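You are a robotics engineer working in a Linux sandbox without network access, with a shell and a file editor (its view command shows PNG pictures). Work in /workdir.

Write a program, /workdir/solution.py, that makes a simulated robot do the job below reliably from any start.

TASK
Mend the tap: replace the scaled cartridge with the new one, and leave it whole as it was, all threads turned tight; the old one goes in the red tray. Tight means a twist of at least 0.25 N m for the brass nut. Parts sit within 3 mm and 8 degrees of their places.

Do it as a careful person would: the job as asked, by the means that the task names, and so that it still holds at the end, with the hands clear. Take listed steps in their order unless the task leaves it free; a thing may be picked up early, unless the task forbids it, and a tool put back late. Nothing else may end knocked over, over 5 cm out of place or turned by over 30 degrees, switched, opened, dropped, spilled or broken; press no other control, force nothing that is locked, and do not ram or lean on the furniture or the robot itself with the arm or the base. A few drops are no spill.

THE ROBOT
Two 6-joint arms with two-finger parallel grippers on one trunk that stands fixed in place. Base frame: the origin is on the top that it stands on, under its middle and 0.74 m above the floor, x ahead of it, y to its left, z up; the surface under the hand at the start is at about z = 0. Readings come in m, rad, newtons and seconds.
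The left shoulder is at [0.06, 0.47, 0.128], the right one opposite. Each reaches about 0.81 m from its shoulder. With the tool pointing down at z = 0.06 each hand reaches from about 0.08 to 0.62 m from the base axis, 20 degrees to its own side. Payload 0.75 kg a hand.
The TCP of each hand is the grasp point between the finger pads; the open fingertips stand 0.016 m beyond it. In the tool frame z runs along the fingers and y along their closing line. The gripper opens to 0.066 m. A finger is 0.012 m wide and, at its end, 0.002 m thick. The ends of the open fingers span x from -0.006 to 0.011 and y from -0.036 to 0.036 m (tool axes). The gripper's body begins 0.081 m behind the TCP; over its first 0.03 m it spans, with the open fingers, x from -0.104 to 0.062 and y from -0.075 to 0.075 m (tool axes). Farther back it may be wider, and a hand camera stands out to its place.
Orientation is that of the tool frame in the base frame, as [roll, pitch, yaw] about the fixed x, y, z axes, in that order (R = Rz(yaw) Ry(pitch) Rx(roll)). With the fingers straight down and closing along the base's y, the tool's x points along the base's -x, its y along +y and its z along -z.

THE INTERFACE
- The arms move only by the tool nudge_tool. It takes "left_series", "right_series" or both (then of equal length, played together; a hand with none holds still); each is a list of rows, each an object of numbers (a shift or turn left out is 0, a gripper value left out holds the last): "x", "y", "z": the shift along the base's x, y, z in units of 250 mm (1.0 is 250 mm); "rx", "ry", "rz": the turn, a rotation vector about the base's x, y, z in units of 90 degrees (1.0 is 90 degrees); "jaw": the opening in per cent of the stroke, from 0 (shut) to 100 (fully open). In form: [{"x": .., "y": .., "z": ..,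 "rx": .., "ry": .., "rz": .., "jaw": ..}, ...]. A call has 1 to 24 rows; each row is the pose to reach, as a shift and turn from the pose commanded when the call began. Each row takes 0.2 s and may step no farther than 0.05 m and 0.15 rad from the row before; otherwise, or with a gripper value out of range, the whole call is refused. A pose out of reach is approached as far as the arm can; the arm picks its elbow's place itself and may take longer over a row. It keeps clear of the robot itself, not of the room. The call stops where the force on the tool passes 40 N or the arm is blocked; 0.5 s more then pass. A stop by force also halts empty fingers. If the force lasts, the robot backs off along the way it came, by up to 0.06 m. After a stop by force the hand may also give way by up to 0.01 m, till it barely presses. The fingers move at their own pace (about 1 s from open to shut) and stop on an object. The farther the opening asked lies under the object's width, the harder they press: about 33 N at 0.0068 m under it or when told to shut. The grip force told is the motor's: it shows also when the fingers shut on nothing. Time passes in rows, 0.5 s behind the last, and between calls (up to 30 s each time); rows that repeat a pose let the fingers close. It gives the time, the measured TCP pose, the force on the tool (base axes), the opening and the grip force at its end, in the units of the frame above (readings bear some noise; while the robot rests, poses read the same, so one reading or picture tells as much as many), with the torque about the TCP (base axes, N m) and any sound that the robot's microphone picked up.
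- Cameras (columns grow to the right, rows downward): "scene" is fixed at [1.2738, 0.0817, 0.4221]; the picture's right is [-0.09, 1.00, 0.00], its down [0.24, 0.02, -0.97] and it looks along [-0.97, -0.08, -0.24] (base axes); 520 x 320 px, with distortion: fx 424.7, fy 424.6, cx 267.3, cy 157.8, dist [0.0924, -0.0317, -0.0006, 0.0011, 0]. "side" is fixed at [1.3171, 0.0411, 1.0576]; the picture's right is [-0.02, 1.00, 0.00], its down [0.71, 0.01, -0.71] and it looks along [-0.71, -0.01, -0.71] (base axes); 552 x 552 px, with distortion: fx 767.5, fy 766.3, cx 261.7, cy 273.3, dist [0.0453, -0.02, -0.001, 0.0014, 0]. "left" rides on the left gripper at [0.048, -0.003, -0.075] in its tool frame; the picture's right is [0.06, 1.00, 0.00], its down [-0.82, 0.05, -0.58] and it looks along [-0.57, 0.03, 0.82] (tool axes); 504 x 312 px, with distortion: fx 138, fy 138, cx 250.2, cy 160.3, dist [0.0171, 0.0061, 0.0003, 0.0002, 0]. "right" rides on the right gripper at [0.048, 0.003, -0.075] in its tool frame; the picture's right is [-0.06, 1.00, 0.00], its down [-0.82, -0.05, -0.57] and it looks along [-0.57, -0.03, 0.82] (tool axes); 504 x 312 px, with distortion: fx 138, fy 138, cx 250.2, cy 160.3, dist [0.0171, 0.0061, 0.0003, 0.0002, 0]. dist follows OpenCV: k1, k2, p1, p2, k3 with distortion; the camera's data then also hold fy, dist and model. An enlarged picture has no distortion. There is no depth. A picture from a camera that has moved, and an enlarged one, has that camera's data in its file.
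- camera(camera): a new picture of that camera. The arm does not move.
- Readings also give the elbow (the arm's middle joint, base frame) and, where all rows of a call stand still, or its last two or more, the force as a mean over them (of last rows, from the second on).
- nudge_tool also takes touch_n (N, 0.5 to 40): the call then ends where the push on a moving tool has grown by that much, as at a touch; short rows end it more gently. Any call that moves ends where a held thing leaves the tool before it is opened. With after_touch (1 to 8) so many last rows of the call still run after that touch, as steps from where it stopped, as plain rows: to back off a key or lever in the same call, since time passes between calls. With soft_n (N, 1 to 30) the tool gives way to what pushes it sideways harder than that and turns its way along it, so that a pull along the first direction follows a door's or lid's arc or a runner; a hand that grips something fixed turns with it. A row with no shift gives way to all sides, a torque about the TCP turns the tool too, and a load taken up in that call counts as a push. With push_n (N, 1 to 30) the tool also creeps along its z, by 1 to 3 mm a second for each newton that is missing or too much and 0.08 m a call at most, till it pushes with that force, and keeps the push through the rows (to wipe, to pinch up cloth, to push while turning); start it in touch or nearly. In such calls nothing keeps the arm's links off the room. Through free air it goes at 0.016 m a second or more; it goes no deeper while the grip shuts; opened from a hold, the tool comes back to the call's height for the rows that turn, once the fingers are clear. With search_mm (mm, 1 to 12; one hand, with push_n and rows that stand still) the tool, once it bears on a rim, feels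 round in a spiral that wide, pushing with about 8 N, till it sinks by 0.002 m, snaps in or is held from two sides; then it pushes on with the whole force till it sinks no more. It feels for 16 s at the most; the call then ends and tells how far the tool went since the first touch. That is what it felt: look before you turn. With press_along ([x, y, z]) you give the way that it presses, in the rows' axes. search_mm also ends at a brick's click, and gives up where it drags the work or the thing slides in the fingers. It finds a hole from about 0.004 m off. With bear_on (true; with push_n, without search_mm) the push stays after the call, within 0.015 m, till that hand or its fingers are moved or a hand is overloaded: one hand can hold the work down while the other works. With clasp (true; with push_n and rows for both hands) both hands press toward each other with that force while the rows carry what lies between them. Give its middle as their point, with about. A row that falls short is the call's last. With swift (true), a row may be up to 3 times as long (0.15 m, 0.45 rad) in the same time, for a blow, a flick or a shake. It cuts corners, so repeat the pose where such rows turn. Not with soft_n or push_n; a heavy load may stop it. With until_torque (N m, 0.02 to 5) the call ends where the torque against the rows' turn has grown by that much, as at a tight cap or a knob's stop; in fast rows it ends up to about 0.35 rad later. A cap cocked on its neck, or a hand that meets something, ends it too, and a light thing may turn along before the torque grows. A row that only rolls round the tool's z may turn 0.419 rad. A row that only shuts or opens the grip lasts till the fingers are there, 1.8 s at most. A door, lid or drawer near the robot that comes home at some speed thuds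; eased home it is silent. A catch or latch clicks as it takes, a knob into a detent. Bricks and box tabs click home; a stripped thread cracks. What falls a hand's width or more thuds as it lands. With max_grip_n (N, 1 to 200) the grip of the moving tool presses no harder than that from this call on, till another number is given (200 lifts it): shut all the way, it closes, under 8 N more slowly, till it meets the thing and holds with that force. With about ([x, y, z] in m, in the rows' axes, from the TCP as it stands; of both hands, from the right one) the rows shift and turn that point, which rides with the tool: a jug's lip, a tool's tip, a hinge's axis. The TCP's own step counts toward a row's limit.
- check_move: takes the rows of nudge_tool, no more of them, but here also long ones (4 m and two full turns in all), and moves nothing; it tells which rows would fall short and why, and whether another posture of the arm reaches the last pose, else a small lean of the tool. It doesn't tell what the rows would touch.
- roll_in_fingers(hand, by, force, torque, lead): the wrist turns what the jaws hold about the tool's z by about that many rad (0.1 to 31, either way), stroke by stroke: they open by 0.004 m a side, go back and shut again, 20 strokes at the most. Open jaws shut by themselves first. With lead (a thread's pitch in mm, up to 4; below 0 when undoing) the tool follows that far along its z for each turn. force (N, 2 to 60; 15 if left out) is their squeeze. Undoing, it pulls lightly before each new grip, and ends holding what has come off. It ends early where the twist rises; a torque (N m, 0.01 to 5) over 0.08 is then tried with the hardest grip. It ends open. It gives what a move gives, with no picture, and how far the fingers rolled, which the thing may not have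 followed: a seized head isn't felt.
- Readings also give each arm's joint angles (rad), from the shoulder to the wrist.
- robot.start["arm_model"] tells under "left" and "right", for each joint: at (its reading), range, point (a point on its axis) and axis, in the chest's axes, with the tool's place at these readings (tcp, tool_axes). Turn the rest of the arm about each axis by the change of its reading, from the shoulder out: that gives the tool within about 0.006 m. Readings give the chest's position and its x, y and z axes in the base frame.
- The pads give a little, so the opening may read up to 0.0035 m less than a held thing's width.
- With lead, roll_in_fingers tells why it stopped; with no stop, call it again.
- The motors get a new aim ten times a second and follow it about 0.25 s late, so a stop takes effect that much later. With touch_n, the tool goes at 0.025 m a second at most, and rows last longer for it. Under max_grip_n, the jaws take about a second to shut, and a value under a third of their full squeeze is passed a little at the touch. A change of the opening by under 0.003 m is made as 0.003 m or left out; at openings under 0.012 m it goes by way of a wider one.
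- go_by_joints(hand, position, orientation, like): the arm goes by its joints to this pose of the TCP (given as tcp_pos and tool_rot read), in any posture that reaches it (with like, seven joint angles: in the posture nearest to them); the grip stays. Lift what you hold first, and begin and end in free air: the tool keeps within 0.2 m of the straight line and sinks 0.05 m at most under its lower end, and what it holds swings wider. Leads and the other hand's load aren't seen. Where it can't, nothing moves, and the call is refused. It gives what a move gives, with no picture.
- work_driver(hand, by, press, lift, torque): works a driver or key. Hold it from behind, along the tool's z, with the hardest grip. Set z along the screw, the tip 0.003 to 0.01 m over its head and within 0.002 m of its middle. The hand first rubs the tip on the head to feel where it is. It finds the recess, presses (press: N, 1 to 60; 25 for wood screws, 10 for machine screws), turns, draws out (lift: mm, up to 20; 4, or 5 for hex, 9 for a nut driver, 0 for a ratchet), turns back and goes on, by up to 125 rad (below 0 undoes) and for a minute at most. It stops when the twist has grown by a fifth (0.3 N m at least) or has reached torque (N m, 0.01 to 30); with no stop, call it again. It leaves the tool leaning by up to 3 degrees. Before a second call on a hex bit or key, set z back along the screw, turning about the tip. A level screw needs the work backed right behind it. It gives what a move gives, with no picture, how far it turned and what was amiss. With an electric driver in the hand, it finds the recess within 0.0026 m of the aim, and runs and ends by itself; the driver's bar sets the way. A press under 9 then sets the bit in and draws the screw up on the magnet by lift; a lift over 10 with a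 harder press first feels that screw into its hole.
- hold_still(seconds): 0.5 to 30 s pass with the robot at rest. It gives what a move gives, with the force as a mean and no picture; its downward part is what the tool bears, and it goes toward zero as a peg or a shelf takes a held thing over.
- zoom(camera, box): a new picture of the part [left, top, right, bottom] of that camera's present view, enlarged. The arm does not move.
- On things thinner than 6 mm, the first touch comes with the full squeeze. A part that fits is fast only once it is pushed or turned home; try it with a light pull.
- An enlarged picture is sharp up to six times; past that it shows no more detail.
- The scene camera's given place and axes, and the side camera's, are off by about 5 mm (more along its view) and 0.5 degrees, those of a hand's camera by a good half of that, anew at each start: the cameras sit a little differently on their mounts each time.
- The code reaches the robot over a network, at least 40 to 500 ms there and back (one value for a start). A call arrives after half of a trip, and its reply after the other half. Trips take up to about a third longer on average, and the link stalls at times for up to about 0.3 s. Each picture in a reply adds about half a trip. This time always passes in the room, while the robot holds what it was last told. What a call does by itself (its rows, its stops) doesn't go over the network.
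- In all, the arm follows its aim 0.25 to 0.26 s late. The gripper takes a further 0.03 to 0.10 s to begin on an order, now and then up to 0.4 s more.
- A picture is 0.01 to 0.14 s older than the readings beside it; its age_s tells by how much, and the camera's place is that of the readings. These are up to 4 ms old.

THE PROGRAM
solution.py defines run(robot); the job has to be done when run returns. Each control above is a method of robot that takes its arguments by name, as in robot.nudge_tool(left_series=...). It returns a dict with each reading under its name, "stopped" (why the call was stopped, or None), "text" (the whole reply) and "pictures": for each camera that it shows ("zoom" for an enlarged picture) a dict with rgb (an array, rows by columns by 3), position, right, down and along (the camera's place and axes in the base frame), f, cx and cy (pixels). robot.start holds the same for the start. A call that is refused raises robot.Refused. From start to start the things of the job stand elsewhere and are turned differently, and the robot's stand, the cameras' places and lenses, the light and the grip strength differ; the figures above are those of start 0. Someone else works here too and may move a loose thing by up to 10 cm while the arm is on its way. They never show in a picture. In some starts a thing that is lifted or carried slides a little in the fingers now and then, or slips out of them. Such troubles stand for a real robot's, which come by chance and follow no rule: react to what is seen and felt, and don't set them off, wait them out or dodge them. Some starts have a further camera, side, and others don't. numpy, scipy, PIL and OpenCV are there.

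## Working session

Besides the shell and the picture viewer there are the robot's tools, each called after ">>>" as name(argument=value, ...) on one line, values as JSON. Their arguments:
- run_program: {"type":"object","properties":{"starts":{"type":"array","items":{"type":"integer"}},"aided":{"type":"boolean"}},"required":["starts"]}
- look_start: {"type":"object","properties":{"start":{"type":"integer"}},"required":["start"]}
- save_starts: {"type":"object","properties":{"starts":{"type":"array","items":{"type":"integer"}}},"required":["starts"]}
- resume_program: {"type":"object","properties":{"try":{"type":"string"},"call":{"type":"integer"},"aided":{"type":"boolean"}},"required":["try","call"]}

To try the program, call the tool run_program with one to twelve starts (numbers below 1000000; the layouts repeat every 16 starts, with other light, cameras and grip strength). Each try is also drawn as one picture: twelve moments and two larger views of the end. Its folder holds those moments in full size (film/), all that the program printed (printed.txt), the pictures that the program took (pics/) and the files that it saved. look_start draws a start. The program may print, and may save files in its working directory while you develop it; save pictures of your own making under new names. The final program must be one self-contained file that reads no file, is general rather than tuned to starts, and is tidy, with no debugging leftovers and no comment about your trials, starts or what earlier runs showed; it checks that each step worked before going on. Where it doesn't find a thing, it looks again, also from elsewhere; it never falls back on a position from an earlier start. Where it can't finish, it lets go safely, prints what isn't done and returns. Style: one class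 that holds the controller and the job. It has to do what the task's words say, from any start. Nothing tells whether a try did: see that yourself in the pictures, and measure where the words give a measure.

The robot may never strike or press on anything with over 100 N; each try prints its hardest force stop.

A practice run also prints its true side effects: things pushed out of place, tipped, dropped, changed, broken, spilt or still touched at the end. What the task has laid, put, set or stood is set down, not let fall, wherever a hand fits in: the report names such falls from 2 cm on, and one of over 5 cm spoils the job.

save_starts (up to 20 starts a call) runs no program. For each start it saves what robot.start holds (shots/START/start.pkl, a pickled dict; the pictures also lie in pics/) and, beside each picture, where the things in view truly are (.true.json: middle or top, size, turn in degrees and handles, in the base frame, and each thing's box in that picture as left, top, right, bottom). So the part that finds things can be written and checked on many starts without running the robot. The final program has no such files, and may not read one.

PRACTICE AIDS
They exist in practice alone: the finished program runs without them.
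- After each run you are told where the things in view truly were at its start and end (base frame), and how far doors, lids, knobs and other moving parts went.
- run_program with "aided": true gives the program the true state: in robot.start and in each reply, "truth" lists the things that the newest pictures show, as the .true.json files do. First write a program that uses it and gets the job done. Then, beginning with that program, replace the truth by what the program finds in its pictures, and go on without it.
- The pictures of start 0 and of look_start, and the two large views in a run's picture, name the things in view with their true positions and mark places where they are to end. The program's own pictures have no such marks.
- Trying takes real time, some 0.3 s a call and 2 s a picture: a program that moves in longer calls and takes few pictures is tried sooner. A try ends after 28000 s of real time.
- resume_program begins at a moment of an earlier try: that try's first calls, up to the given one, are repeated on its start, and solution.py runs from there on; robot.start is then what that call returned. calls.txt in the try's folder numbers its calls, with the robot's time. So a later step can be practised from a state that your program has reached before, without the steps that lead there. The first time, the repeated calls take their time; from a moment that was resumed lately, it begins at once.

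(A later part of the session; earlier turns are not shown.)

>>> run_program(starts=[827,828,829,830,831,837,838,841,848,849,850,852], aided=false)

```text
start 827: the program ran to its end; ended at 874 s after 481 calls; force stops 0; side effects: none; picture: runs/064_start827/film.png
truly, at the start (base frame, m): new cartridge middle [0.448, 0.07, 0.039], turned 86.0 degrees; cover dome middle [0.453, -0.092, 0.104], turned 135.0 degrees; tap lever middle [0.427, -0.066, 0.14], turned 135.0 degrees; red tray top [0.559, -0.233, 0.012], turned 135.0 degrees; tap leaflet middle [0.189, -0.217, 0.133], turned 136.0 degrees; tap body middle [0.433, -0.072, 0.054], turned 135.0 degrees; blue work mat middle [0.445, -0.078, 0.004], turned 135.0 degrees; red tray middle [0.559, -0.233, 0.018], turned 135.0 degrees
truly, at the end (base frame, m): new cartridge middle [0.452, -0.092, 0.105], turned 135.0 degrees; cover dome middle [0.453, -0.092, 0.104], turned 132.0 degrees; tap lever middle [0.427, -0.066, 0.14], turned 134.0 degrees; scaled cartridge middle [0.553, -0.241, 0.043], turned 105.0 degrees; red tray top [0.559, -0.234, 0.012], turned 135.0 degrees; tap leaflet middle [0.189, -0.217, 0.133], turned 136.0 degrees; charcoal towel middle [0.089, -0.709, 0.408], its own corners [[0.239, -0.838, 0.268], [-0.034, -0.573, 0.265], [-0.056, -0.581, 0.271], [0.202, -0.849, 0.265]], 9% lying open; yellow t-shirt middle [0.348, -0.652, 0.036], its own corners (two of the hem, then the upper outer ends) [[0.398, -0.581, 0.006], [0.357, -0.649, 0.005], [0.244, -0.616, 0.005], [0.441, -0.664, 0.005]], the middle of its top edge [0.265, -0.696, 0.006], 20% lying open; washing tub middle [0.342, -0.645, 0.043], turned 135.0 degrees; tap body middle [0.433, -0.073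, 0.054], turned 135.0 degrees; red tray middle [0.559, -0.234, 0.018], turned 135.0 degrees
the new cartridge sits too high; trying again
The tap is mended.

start 828: the program ran to its end; ended at 919 s after 444 calls; force stops 0; side effects: none; picture: runs/064_start828/film.png
truly, at the start (base frame, m): new cartridge middle [0.331, 0.147, 0.039], turned 65.0 degrees; cover dome middle [0.453, -0.092, 0.104], turned 135.0 degrees; tap lever middle [0.427, -0.066, 0.14], turned 135.0 degrees; red tray top [0.559, -0.233, 0.012], turned 135.0 degrees; tap leaflet middle [0.196, -0.211, 0.133], turned 140.0 degrees; tap body middle [0.433, -0.072, 0.054], turned 135.0 degrees; blue work mat middle [0.445, -0.078, 0.004], turned 135.0 degrees; red tray middle [0.559, -0.233, 0.018], turned 135.0 degrees
truly, at the end (base frame, m): new cartridge middle [0.453, -0.093, 0.105], turned 135.0 degrees; cover dome middle [0.453, -0.093, 0.104], turned 135.0 degrees; tap lever middle [0.427, -0.067, 0.14], turned 135.0 degrees; scaled cartridge middle [0.554, -0.241, 0.043], turned 105.0 degrees; red tray top [0.559, -0.233, 0.012], turned 135.0 degrees; tap leaflet middle [0.196, -0.211, 0.133], turned 140.0 degrees; charcoal towel middle [0.089, -0.709, 0.408], its own corners [[0.239, -0.838, 0.268], [-0.034, -0.573, 0.265], [-0.055, -0.582, 0.27], [0.202, -0.849, 0.265]], 9% lying open; yellow t-shirt middle [0.348, -0.652, 0.036], its own corners (two of the hem, then the upper outer ends) [[0.398, -0.581, 0.006], [0.357, -0.649, 0.005], [0.244, -0.616, 0.005], [0.441, -0.664, 0.005]], the middle of its top edge [0.265, -0.696, 0.006], 20% lying open; tap body middle [0.433, -0.072, 0.054], turned 135.0 degrees; washing tub middle [0.342,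 -0.645, 0.043], turned 135.0 degrees; red tray middle [0.559, -0.233, 0.018], turned 135.0 degrees
the new cartridge isn't where it was; trying again
The tap is mended.

start 829: the program ran to its end; ended at 757 s after 431 calls; force stops 0; side effects: none; picture: runs/064_start829/film.png
truly, at the start (base frame, m): new cartridge middle [0.344, 0.043, 0.039], turned -31.0 degrees; cover dome middle [0.453, -0.092, 0.104], turned 135.0 degrees; tap lever middle [0.427, -0.066, 0.14], turned 135.0 degrees; red tray top [0.559, -0.233, 0.012], turned 135.0 degrees; tap leaflet middle [0.298, -0.248, 0.133], turned 135.0 degrees; tap body middle [0.433, -0.072, 0.054], turned 135.0 degrees; blue work mat middle [0.445, -0.078, 0.004], turned 135.0 degrees; red tray middle [0.559, -0.233, 0.018], turned 135.0 degrees
truly, at the end (base frame, m): new cartridge middle [0.452, -0.092, 0.105], turned -44.0 degrees; cover dome middle [0.453, -0.093, 0.104], turned 137.0 degrees; tap lever middle [0.427, -0.067, 0.14], turned 134.0 degrees; scaled cartridge middle [0.554, -0.241, 0.043], turned 105.0 degrees; red tray top [0.559, -0.233, 0.012], turned 135.0 degrees; tap leaflet middle [0.298, -0.248, 0.133], turned 135.0 degrees; charcoal towel middle [0.089, -0.709, 0.408], its own corners [[0.239, -0.838, 0.268], [-0.034, -0.573, 0.265], [-0.055, -0.582, 0.27], [0.202, -0.849, 0.265]], 9% lying open; yellow t-shirt middle [0.348, -0.652, 0.036], its own corners (two of the hem, then the upper outer ends) [[0.398, -0.581, 0.006], [0.357, -0.649, 0.005], [0.244, -0.616, 0.005], [0.441, -0.664, 0.005]], the middle of its top edge [0.265, -0.696, 0.006], 20% lying open; washing tub middle [0.342, -0.645, 0.043], turned 135.0 degrees; tap body middle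 [0.432, -0.073, 0.054], turned 136.0 degrees; red tray middle [0.559, -0.233, 0.018], turned 135.0 degrees
the new cartridge isn't where it was; trying again
The tap is mended.

start 830: the program ran to its end; ended at 628 s after 373 calls; force stops 0; side effects: none; picture: runs/064_start830/film.png
truly, at the start (base frame, m): new cartridge middle [0.314, 0.018, 0.039], turned -59.0 degrees; cover dome middle [0.453, -0.092, 0.104], turned 135.0 degrees; tap lever middle [0.427, -0.066, 0.14], turned 135.0 degrees; red tray top [0.559, -0.233, 0.012], turned 135.0 degrees; tap leaflet middle [0.189, -0.236, 0.133], turned 127.0 degrees; tap body middle [0.433, -0.072, 0.054], turned 135.0 degrees; blue work mat middle [0.445, -0.078, 0.004], turned 135.0 degrees; red tray middle [0.559, -0.233, 0.018], turned 135.0 degrees
truly, at the end (base frame, m): new cartridge middle [0.453, -0.092, 0.105], turned -45.0 degrees; cover dome middle [0.452, -0.093, 0.104], turned 134.0 degrees; tap lever middle [0.427, -0.067, 0.14], turned 135.0 degrees; scaled cartridge middle [0.555, -0.24, 0.043], turned 105.0 degrees; red tray top [0.559, -0.233, 0.012], turned 135.0 degrees; tap leaflet middle [0.189, -0.236, 0.133], turned 127.0 degrees; charcoal towel middle [0.089, -0.709, 0.408], its own corners [[0.239, -0.838, 0.268], [-0.033, -0.573, 0.265], [-0.055, -0.581, 0.271], [0.202, -0.849, 0.265]], 9% lying open; yellow t-shirt middle [0.348, -0.652, 0.036], its own corners (two of the hem, then the upper outer ends) [[0.398, -0.581, 0.006], [0.357, -0.649, 0.005], [0.244, -0.616, 0.005], [0.441, -0.664, 0.005]], the middle of its top edge [0.265, -0.696, 0.006], 20% lying open; tap body middle [0.433, -0.072, 0.054], turned 135.0 degrees; washing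 tub middle [0.342, -0.645, 0.043], turned 135.0 degrees; red tray middle [0.559, -0.233, 0.018], turned 135.0 degrees
The tap is mended.

start 831: the program ran to its end; ended at 749 s after 431 calls; force stops 0; side effects: none; picture: runs/064_start831/film.png
truly, at the start (base frame, m): new cartridge middle [0.448, 0.154, 0.017], turned -68.0 degrees; cover dome middle [0.453, -0.092, 0.104], turned 135.0 degrees; tap lever middle [0.427, -0.066, 0.14], turned 135.0 degrees; red tray top [0.559, -0.233, 0.012], turned 135.0 degrees; tap leaflet middle [0.212, -0.2, 0.133], turned 131.0 degrees; tap body middle [0.433, -0.072, 0.054], turned 135.0 degrees; blue work mat middle [0.445, -0.078, 0.004], turned 135.0 degrees; red tray middle [0.559, -0.233, 0.018], turned 135.0 degrees
truly, at the end (base frame, m): new cartridge middle [0.453, -0.092, 0.105], turned 135.0 degrees; cover dome middle [0.453, -0.091, 0.104], turned 141.0 degrees; tap lever middle [0.427, -0.066, 0.14], turned 135.0 degrees; scaled cartridge middle [0.555, -0.24, 0.043], turned 105.0 degrees; red tray top [0.559, -0.233, 0.012], turned 135.0 degrees; tap leaflet middle [0.212, -0.2, 0.133], turned 131.0 degrees; charcoal towel middle [0.089, -0.709, 0.408], its own corners [[0.239, -0.838, 0.268], [-0.034, -0.573, 0.265], [-0.055, -0.581, 0.27], [0.202, -0.849, 0.265]], 9% lying open; yellow t-shirt middle [0.348, -0.652, 0.036], its own corners (two of the hem, then the upper outer ends) [[0.398, -0.581, 0.006], [0.357, -0.649, 0.005], [0.244, -0.616, 0.005], [0.441, -0.664, 0.005]], the middle of its top edge [0.265, -0.696, 0.006], 20% lying open; washing tub middle [0.342, -0.645, 0.043], turned 135.0 degrees; tap body middle [0.433, -0.072, 0.054], turned 135.0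 degrees; red tray middle [0.559, -0.233, 0.018], turned 135.0 degrees
The tap is mended.

start 837: the program ran to its end; ended at 712 s after 460 calls; force stops 0; side effects: none; picture: runs/064_start837/film.png
truly, at the start (base frame, m): new cartridge middle [0.356, 0.052, 0.039], turned 97.0 degrees; cover dome middle [0.262, -0.099, 0.104], turned 45.0 degrees; tap lever middle [0.287, -0.073, 0.14], turned 45.0 degrees; red tray top [0.12, -0.205, 0.012], turned 45.0 degrees; folded t-shirt middle [0.361, 0.675, 0.036], turned 46.0 degrees; tap body middle [0.281, -0.079, 0.054], turned 45.0 degrees; folded t-shirt middle [0.365, 0.667, 0.015], turned 44.0 degrees; red tray middle [0.12, -0.205, 0.018], turned 45.0 degrees; pile board middle [0.366, 0.666, 0.003], turned 45.0 degrees; blue work mat middle [0.276, -0.092, 0.004], turned 45.0 degrees; tap leaflet middle [0.226, 0.195, 0.133], turned 49.0 degrees
truly, at the end (base frame, m): new cartridge middle [0.262, -0.099, 0.105], turned 45.0 degrees; cover dome middle [0.262, -0.098, 0.104], turned 46.0 degrees; tap lever middle [0.287, -0.073, 0.14], turned 46.0 degrees; scaled cartridge middle [0.125, -0.211, 0.043], turned 75.0 degrees; red tray top [0.12, -0.205, 0.012], turned 45.0 degrees; tap leaflet middle [0.226, 0.195, 0.133], turned 49.0 degrees; red tray middle [0.12, -0.205, 0.018], turned 45.0 degrees; tap body middle [0.281, -0.079, 0.054], turned 45.0 degrees; blue work mat middle [0.276, -0.092, 0.004], turned 45.0 degrees; folded t-shirt middle [0.361, 0.675, 0.036], turned 46.0 degrees
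the new cartridge isn't where it was; trying again
the new cartridge sits too high; trying again
The tap is mended.

start 838: the program ran to its end; ended at 864 s after 429 calls; force stops 0; side effects: none; picture: runs/064_start838/film.png
truly, at the start (base frame, m): new cartridge middle [0.426, 0.054, 0.039], turned 103.0 degrees; cover dome middle [0.262, -0.099, 0.104], turned 45.0 degrees; tap lever middle [0.287, -0.073, 0.14], turned 45.0 degrees; red tray top [0.12, -0.205, 0.012], turned 45.0 degrees; tap body middle [0.281, -0.079, 0.054], turned 45.0 degrees; folded t-shirt middle [0.361, 0.675, 0.036], turned 46.0 degrees; folded t-shirt middle [0.365, 0.667, 0.015], turned 44.0 degrees; blue work mat middle [0.276, -0.092, 0.004], turned 45.0 degrees; pile board middle [0.366, 0.666, 0.003], turned 45.0 degrees; red tray middle [0.12, -0.205, 0.018], turned 45.0 degrees; tap leaflet middle [0.21, 0.204, 0.133], turned 36.0 degrees
truly, at the end (base frame, m): new cartridge middle [0.262, -0.099, 0.105], turned -135.0 degrees; cover dome middle [0.262, -0.097, 0.104], turned 45.0 degrees; tap lever middle [0.287, -0.072, 0.14], turned 45.0 degrees; scaled cartridge middle [0.124, -0.211, 0.043], turned 75.0 degrees; red tray top [0.12, -0.205, 0.012], turned 45.0 degrees; tap leaflet middle [0.21, 0.204, 0.133], turned 36.0 degrees; red tray middle [0.12, -0.205, 0.018], turned 45.0 degrees; tap body middle [0.281, -0.078, 0.054], turned 45.0 degrees; blue work mat middle [0.276, -0.092, 0.004], turned 45.0 degrees; folded t-shirt middle [0.361, 0.675, 0.036], turned 46.0 degrees
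the lever slipped out of the fingers; trying again
the new cartridge sits too high; trying again
The tap is mended.

start 841: the program ran to its end; ended at 750 s after 465 calls; force stops 0; side effects: none; picture: runs/064_start841/film.png
truly, at the start (base frame, m): new cartridge middle [0.491, 0.108, 0.017], turned 127.0 degrees; cover dome middle [0.453, -0.092, 0.104], turned 135.0 degrees; tap lever middle [0.427, -0.066, 0.14], turned 135.0 degrees; red tray top [0.559, -0.233, 0.012], turned 135.0 degrees; tap leaflet middle [0.186, -0.24, 0.133], turned 130.0 degrees; tap body middle [0.433, -0.072, 0.054], turned 135.0 degrees; blue work mat middle [0.445, -0.078, 0.004], turned 135.0 degrees; red tray middle [0.559, -0.233, 0.018], turned 135.0 degrees
truly, at the end (base frame, m): new cartridge middle [0.453, -0.093, 0.105], turned 135.0 degrees; cover dome middle [0.453, -0.092, 0.104], turned 135.0 degrees; tap lever middle [0.427, -0.067, 0.14], turned 135.0 degrees; scaled cartridge middle [0.554, -0.241, 0.043], turned 105.0 degrees; red tray top [0.559, -0.234, 0.012], turned 135.0 degrees; tap leaflet middle [0.186, -0.24, 0.133], turned 130.0 degrees; charcoal towel middle [0.089, -0.709, 0.408], its own corners [[0.239, -0.838, 0.268], [-0.034, -0.573, 0.265], [-0.056, -0.581, 0.271], [0.202, -0.849, 0.265]], 9% lying open; yellow t-shirt middle [0.348, -0.652, 0.036], its own corners (two of the hem, then the upper outer ends) [[0.398, -0.581, 0.006], [0.357, -0.649, 0.005], [0.244, -0.616, 0.005], [0.441, -0.664, 0.005]], the middle of its top edge [0.265, -0.696, 0.006], 20% lying open; tap body middle [0.433, -0.072, 0.054], turned 135.0 degrees; washing tub middle [0.342, -0.645, 0.043], turned 135.0 degrees; red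 tray middle [0.559, -0.234, 0.018], turned 135.0 degrees
the new cartridge is to be taken another way; trying again
the new cartridge sits too high; trying again
The tap is mended.

start 848: the program ran to its end; ended at 651 s after 400 calls; force stops 0; side effects: none; picture: runs/064_start848/film.png
truly, at the start (base frame, m): new cartridge middle [0.331, 0.107, 0.039], turned 154.0 degrees; cover dome middle [0.453, -0.092, 0.104], turned 135.0 degrees; tap lever middle [0.427, -0.066, 0.14], turned 135.0 degrees; red tray top [0.559, -0.233, 0.012], turned 135.0 degrees; tap leaflet middle [0.196, -0.208, 0.133], turned 148.0 degrees; tap body middle [0.433, -0.072, 0.054], turned 135.0 degrees; blue work mat middle [0.445, -0.078, 0.004], turned 135.0 degrees; red tray middle [0.559, -0.233, 0.018], turned 135.0 degrees
truly, at the end (base frame, m): new cartridge middle [0.453, -0.092, 0.105], turned 136.0 degrees; cover dome middle [0.452, -0.091, 0.104], turned 135.0 degrees; tap lever middle [0.427, -0.066, 0.14], turned 134.0 degrees; scaled cartridge middle [0.554, -0.239, 0.043], turned 105.0 degrees; red tray top [0.559, -0.233, 0.012], turned 135.0 degrees; tap leaflet middle [0.196, -0.208, 0.133], turned 148.0 degrees; charcoal towel middle [0.089, -0.709, 0.408], its own corners [[0.239, -0.838, 0.268], [-0.034, -0.573, 0.265], [-0.055, -0.581, 0.27], [0.202, -0.849, 0.265]], 9% lying open; yellow t-shirt middle [0.348, -0.652, 0.036], its own corners (two of the hem, then the upper outer ends) [[0.398, -0.581, 0.006], [0.357, -0.649, 0.005], [0.244, -0.616, 0.005], [0.441, -0.664, 0.005]], the middle of its top edge [0.265, -0.696, 0.006], 20% lying open; washing tub middle [0.342, -0.645, 0.043], turned 135.0 degrees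; tap body middle [0.433, -0.072, 0.054], turned 135.0 degrees; red tray middle [0.559, -0.233, 0.018], turned 135.0 degrees
The tap is mended.

start 849: the program ran to its end; ended at 686 s after 381 calls; force stops 0; side effects: none; picture: runs/064_start849/film.png
truly, at the start (base frame, m): new cartridge middle [0.308, 0.102, 0.039], turned -44.0 degrees; cover dome middle [0.453, -0.092, 0.104], turned 135.0 degrees; tap lever middle [0.427, -0.066, 0.14], turned 135.0 degrees; red tray top [0.559, -0.233, 0.012], turned 135.0 degrees; tap leaflet middle [0.172, -0.22, 0.133], turned 129.0 degrees; tap body middle [0.433, -0.072, 0.054], turned 135.0 degrees; blue work mat middle [0.445, -0.078, 0.004], turned 135.0 degrees; red tray middle [0.559, -0.233, 0.018], turned 135.0 degrees
truly, at the end (base frame, m): new cartridge middle [0.453, -0.093, 0.105], turned -44.0 degrees; cover dome middle [0.453, -0.093, 0.104], turned 135.0 degrees; tap lever middle [0.427, -0.066, 0.14], turned 134.0 degrees; scaled cartridge middle [0.553, -0.241, 0.043], turned 105.0 degrees; red tray top [0.559, -0.233, 0.012], turned 135.0 degrees; tap leaflet middle [0.172, -0.22, 0.133], turned 129.0 degrees; charcoal towel middle [0.089, -0.709, 0.408], its own corners [[0.239, -0.838, 0.268], [-0.034, -0.573, 0.265], [-0.056, -0.581, 0.271], [0.202, -0.849, 0.265]], 9% lying open; yellow t-shirt middle [0.348, -0.652, 0.036], its own corners (two of the hem, then the upper outer ends) [[0.398, -0.581, 0.006], [0.357, -0.649, 0.005], [0.244, -0.616, 0.005], [0.441, -0.664, 0.005]], the middle of its top edge [0.265, -0.696, 0.006], 20% lying open; tap body middle [0.433, -0.073, 0.054], turned 135.0 degrees; washing tub middle [0.342, -0.645, 0.043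], turned 135.0 degrees; red tray middle [0.559, -0.233, 0.018], turned 135.0 degrees
The tap is mended.

start 850: the program ran to its end; ended at 823 s after 467 calls; force stops 0; side effects: none; picture: runs/064_start850/film.png
truly, at the start (base frame, m): new cartridge middle [0.331, 0.147, 0.039], turned -169.0 degrees; cover dome middle [0.453, -0.092, 0.104], turned 135.0 degrees; tap lever middle [0.427, -0.066, 0.14], turned 135.0 degrees; red tray top [0.559, -0.233, 0.012], turned 135.0 degrees; tap leaflet middle [0.205, -0.199, 0.133], turned 136.0 degrees; tap body middle [0.433, -0.072, 0.054], turned 135.0 degrees; blue work mat middle [0.445, -0.078, 0.004], turned 135.0 degrees; red tray middle [0.559, -0.233, 0.018], turned 135.0 degrees
truly, at the end (base frame, m): new cartridge middle [0.453, -0.092, 0.105], turned 134.0 degrees; cover dome middle [0.453, -0.092, 0.104], turned 135.0 degrees; tap lever middle [0.428, -0.066, 0.14], turned 135.0 degrees; scaled cartridge middle [0.555, -0.239, 0.043], turned 105.0 degrees; red tray top [0.559, -0.233, 0.012], turned 135.0 degrees; tap leaflet middle [0.205, -0.199, 0.133], turned 136.0 degrees; yellow t-shirt middle [0.348, -0.652, 0.036], its own corners (two of the hem, then the upper outer ends) [[0.398, -0.581, 0.006], [0.357, -0.649, 0.005], [0.244, -0.616, 0.005], [0.441, -0.664, 0.005]], the middle of its top edge [0.265, -0.696, 0.006], 20% lying open; washing tub middle [0.342, -0.645, 0.043], turned 135.0 degrees; tap body middle [0.433, -0.072, 0.054], turned 135.0 degrees; red tray middle [0.559, -0.233, 0.018], turned 135.0 degrees
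the new cartridge isn't where it was; trying again
The tap is mended.

start 852: the program ran to its end; ended at 788 s after 463 calls; force stops 0; side effects: none; picture: runs/064_start852/film.png
truly, at the start (base frame, m): new cartridge middle [0.303, -0.01, 0.039], turned 111.0 degrees; cover dome middle [0.453, -0.092, 0.104], turned 135.0 degrees; tap lever middle [0.427, -0.066, 0.14], turned 135.0 degrees; red tray top [0.559, -0.233, 0.012], turned 135.0 degrees; tap leaflet middle [0.179, -0.222, 0.133], turned 132.0 degrees; tap body middle [0.433, -0.072, 0.054], turned 135.0 degrees; blue work mat middle [0.445, -0.078, 0.004], turned 135.0 degrees; red tray middle [0.559, -0.233, 0.018], turned 135.0 degrees
truly, at the end (base frame, m): new cartridge middle [0.453, -0.092, 0.105], turned 134.0 degrees; cover dome middle [0.453, -0.092, 0.104], turned 135.0 degrees; tap lever middle [0.428, -0.066, 0.14], turned 134.0 degrees; scaled cartridge middle [0.555, -0.242, 0.043], turned 105.0 degrees; red tray top [0.559, -0.233, 0.012], turned 135.0 degrees; tap leaflet middle [0.179, -0.222, 0.133], turned 132.0 degrees; charcoal towel middle [0.089, -0.709, 0.408], its own corners [[0.239, -0.838, 0.268], [-0.034, -0.573, 0.265], [-0.055, -0.581, 0.271], [0.203, -0.849, 0.265]], 9% lying open; yellow t-shirt middle [0.348, -0.652, 0.036], its own corners (two of the hem, then the upper outer ends) [[0.398, -0.581, 0.006], [0.357, -0.649, 0.005], [0.244, -0.616, 0.005], [0.441, -0.664, 0.005]], the middle of its top edge [0.265, -0.696, 0.006], 20% lying open; tap body middle [0.433, -0.072, 0.054], turned 135.0 degrees; washing tub middle [0.342, -0.645, 0.043], turned 135.0 degrees; red tray middle [0.559, -0.233, 0.018], turned 135.0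 degrees
the new cartridge sits too high; trying again
The tap is mended.
```

```bash
cd /workdir; ls runs/064_start838/film; for d in runs/064_start*; do cmp -s $d/solution.py solution.py && echo -n "same "; done; echo; grep -h -i -E "stop|torque" runs/064_start838/calls.txt | cut -c1-220 | tail -8; python3 - <<'EOF'
import glob,cv2,numpy as np
t=[]
for d in sorted(glob.glob('/workdir/runs/064_start*')):
    f=sorted(x for x in glob.glob(d+'/film/*.png') if 'end' not in x.split('/')[-1])[-1]
    im=cv2.resize(cv2.imread(f),(520,320)); cv2.putText(im,d[-3:]+' '+f.split('/')[-1],(5,312),0,.6,(0,255,255),2); t.append(im)
cv2.imwrite('/workdir/dev/ends.png',np.vstack([np.hstack(t[i:i+3]) for i in range(0,12,3)]))
EOF
sed -n 223,290p src/6_job.py
```

```text
00_0s.png
01_38s.png
02_77s.png
03_128s.png
04_181s.png
05_254s.png
06_379s.png
07_489s.png
08_612s.png
09_707s.png
10_824s.png
11_864s.png
same same same same same same same same same same same same 
    def nut_grasp(self, roll):
        plate, (point, width, _) = self.where("plate"), PARTS["nut"].grips[0]
        heading = self.bearing(self.worker, plate[:3, 3]) - yaw_of(plate) + roll
        return Grasp(down(point + THREAD_LENGTH / 2 * UP, heading), width)

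    def grip_nut(self, roll):
        """With the fingers over or around the nut, rolls the wrist there, centres them and shuts them."""
        self.spin(roll - self.roll())
        self.doubt("plate", 0.001, 0.01)
        self.see()
        self.settle(self.seat("nut") @ self.nut_grasp(roll).tool)
        self.set_jaw(0)
        if abs(self.opening() - self.nut_grasp(roll).width) > 0.0025:
            self.set_jaw(JAW)
            raise Retry("the fingers didn't get the nut")

    def release_nut(self):
        """Opens the fingers, and centres them again if they have wandered on the nut."""
        self.relax()
        self.set_jaw(JAW)
        if not self.tied:
            self.tie()
        back = (self.seat("nut") - self.tool())[:3, 3] * [1, 1, 0]
        if length(back) > 0.012:
            raise Retry("the fingers slid off the nut")
        if length(back) > 0.003:
            self.move(pose(p=back) @ self.tool())

    def undo_nut(self):
        """Turns the nut stroke by stroke until a light pull lifts it."""
        self.reach_onto_tap("nut", self.nut_grasp(0))
        for stroke in range(9):
            self.grip_nut(-ROLL_LIMIT)
            self.spin(2 * ROLL_LIMIT)
            if (stroke + 1) * 2 * ROLL_LIMIT > THREAD_TURNS * TURN:
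                before = self.tool()
                if self.pull_to(lifted(before, 0.008)):
                    self.settle(before)
                    self.release_nut()
                    self.on_tap["nut"] = flat(0, 0, 0, THREAD_LENGTH)
                    return
            self.release_nut()
        raise GiveUp("the nut doesn't come undone")

    def tighten_nut(self):
        """Turns the nut down until the twist rises, and again from a new grip to be sure. If it
        hasn't run down its whole thread by then, it comes off to be set on anew."""
        if "nut" not in self.on_tap:
            self.put_on("nut")
        self.reach_onto_tap("nut", self.nut_grasp(0))
        stopped = tight = False
        while not tight and self.nut_turned < 3 * THREAD_TURNS * TURN:
            self.grip_nut(ROLL_LIMIT)
            start, again = self.roll(), stopped
            angle = 2.0 if again else 2 * ROLL_LIMIT
            stopped = bool(self.spin(-angle, angle / 22.5, until_torque=TIGHT))
            stroke = start - self.roll()
            self.nut_turned += stroke
            tight = stopped and again and stroke < 0.5
            self.release_nut()
        self.move(self.hover(self.tool(), self.top_of("nut") + 0.015, JAW))
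        if not tight or self.nut_turned < 0.87 * THREAD_TURNS * TURN:
            self.nut_turned = 0.0
            self.take_off("nut")
            raise Retry("the nut didn't run down its thread")

    # ---- The steps of the job ----
```

View /workdir/dev/ends.png

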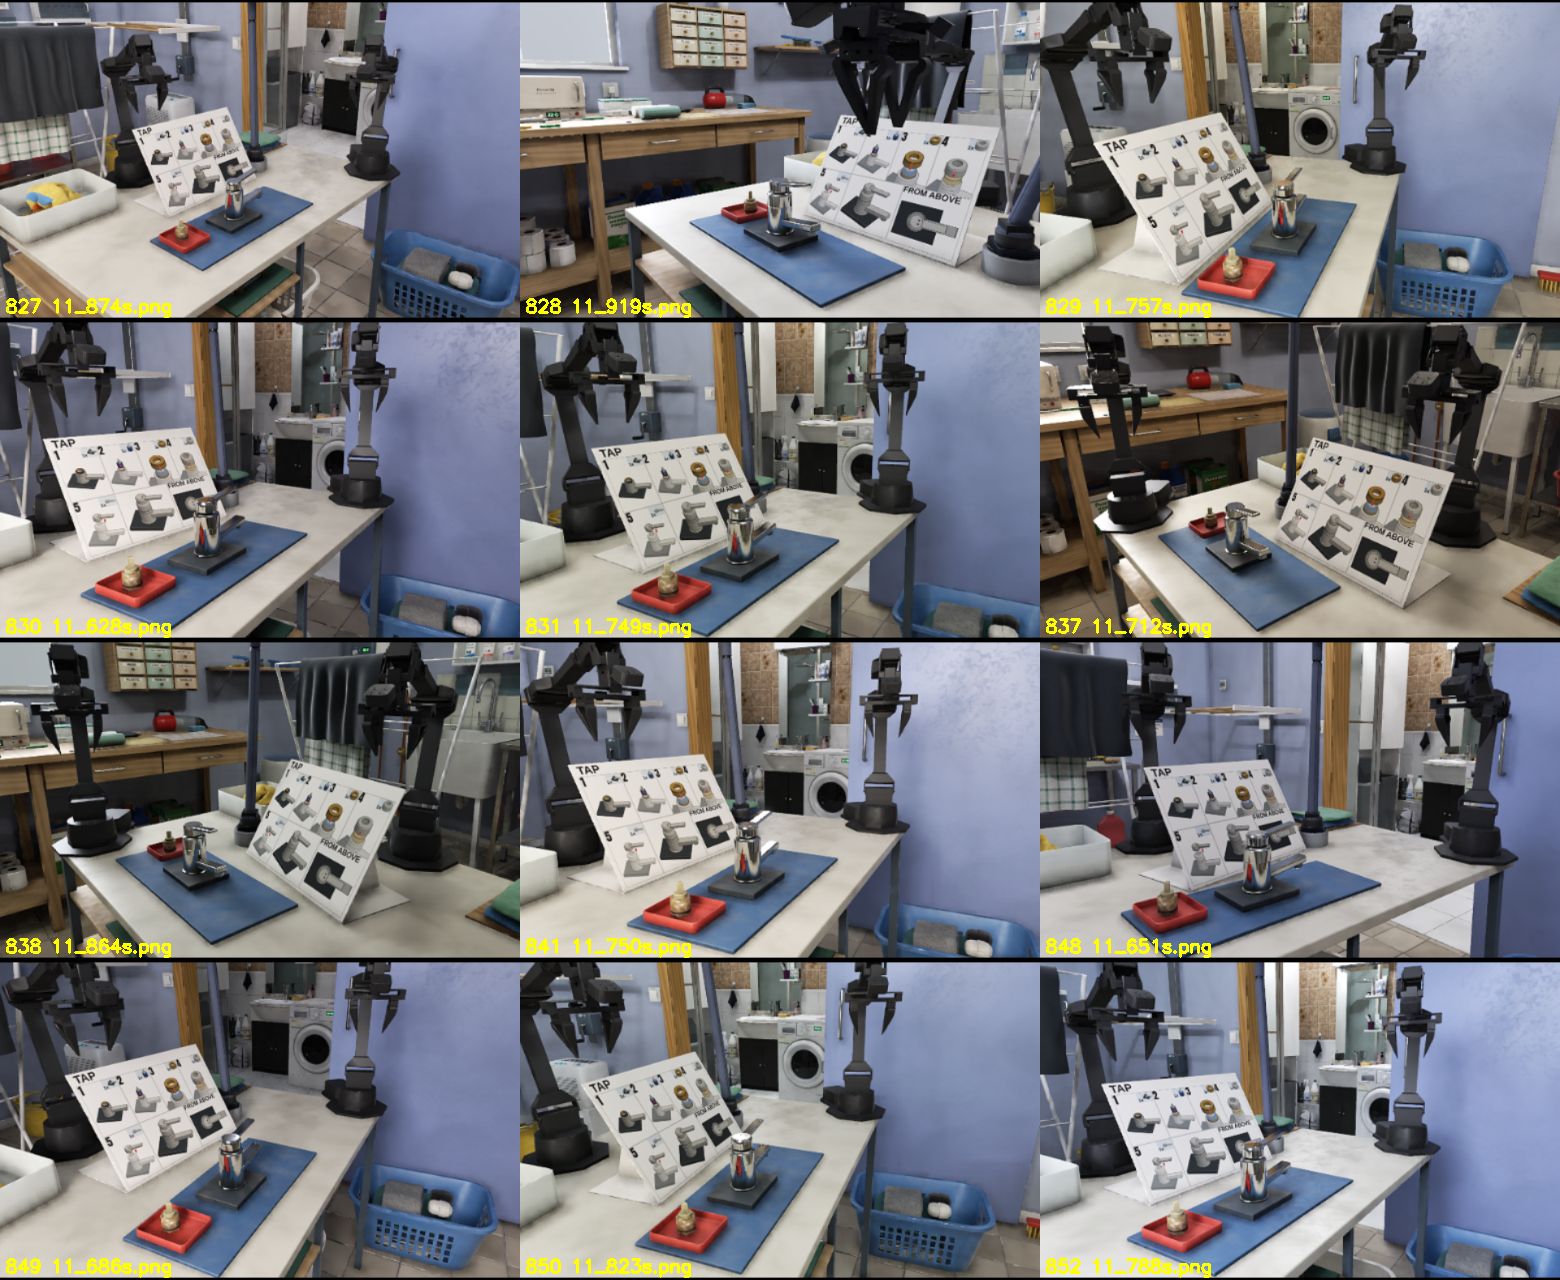

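View /workdir/runs/064_start838/film.png

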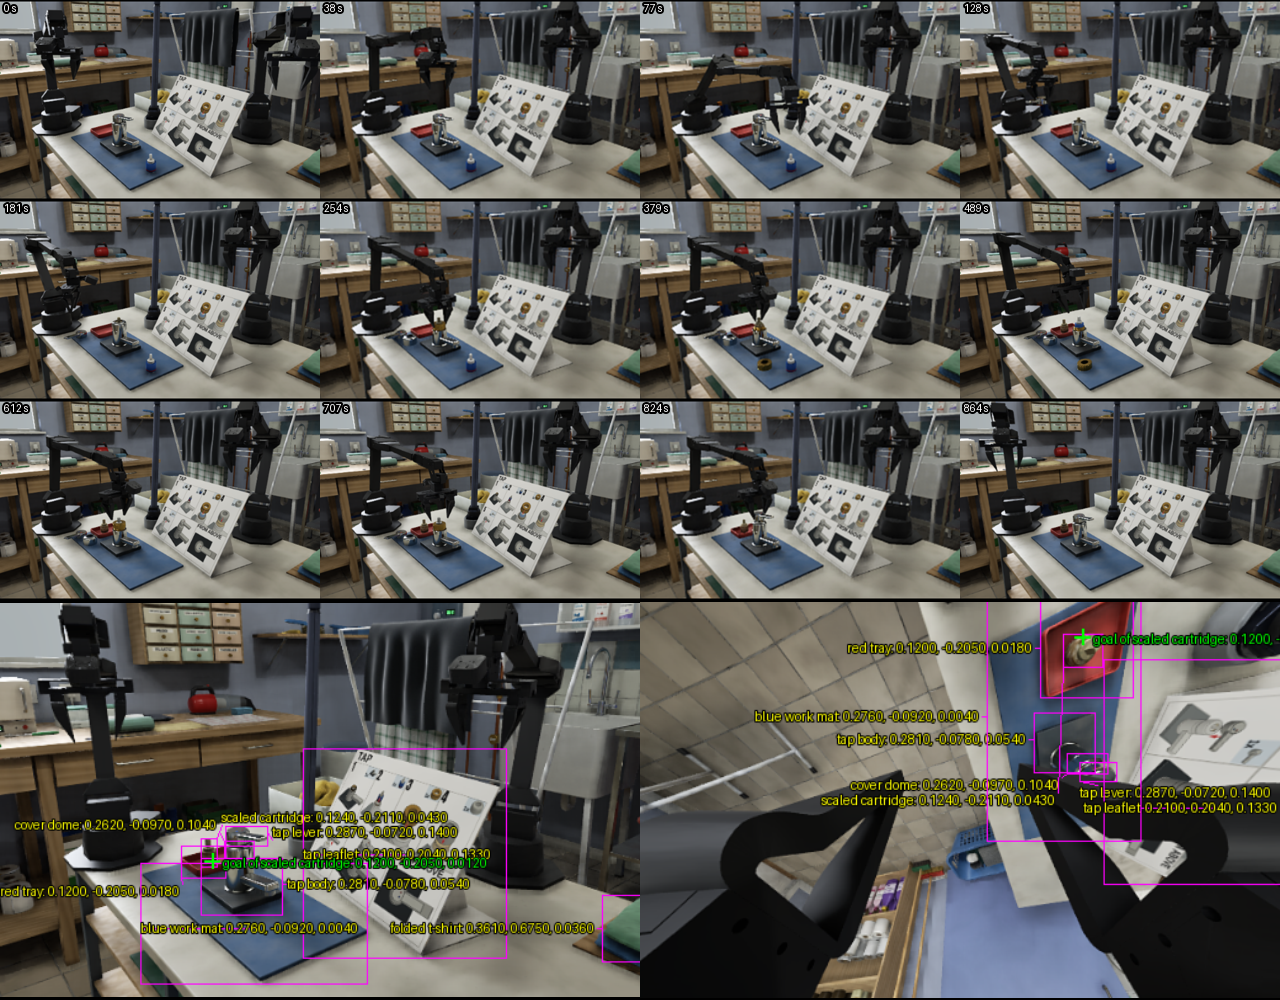

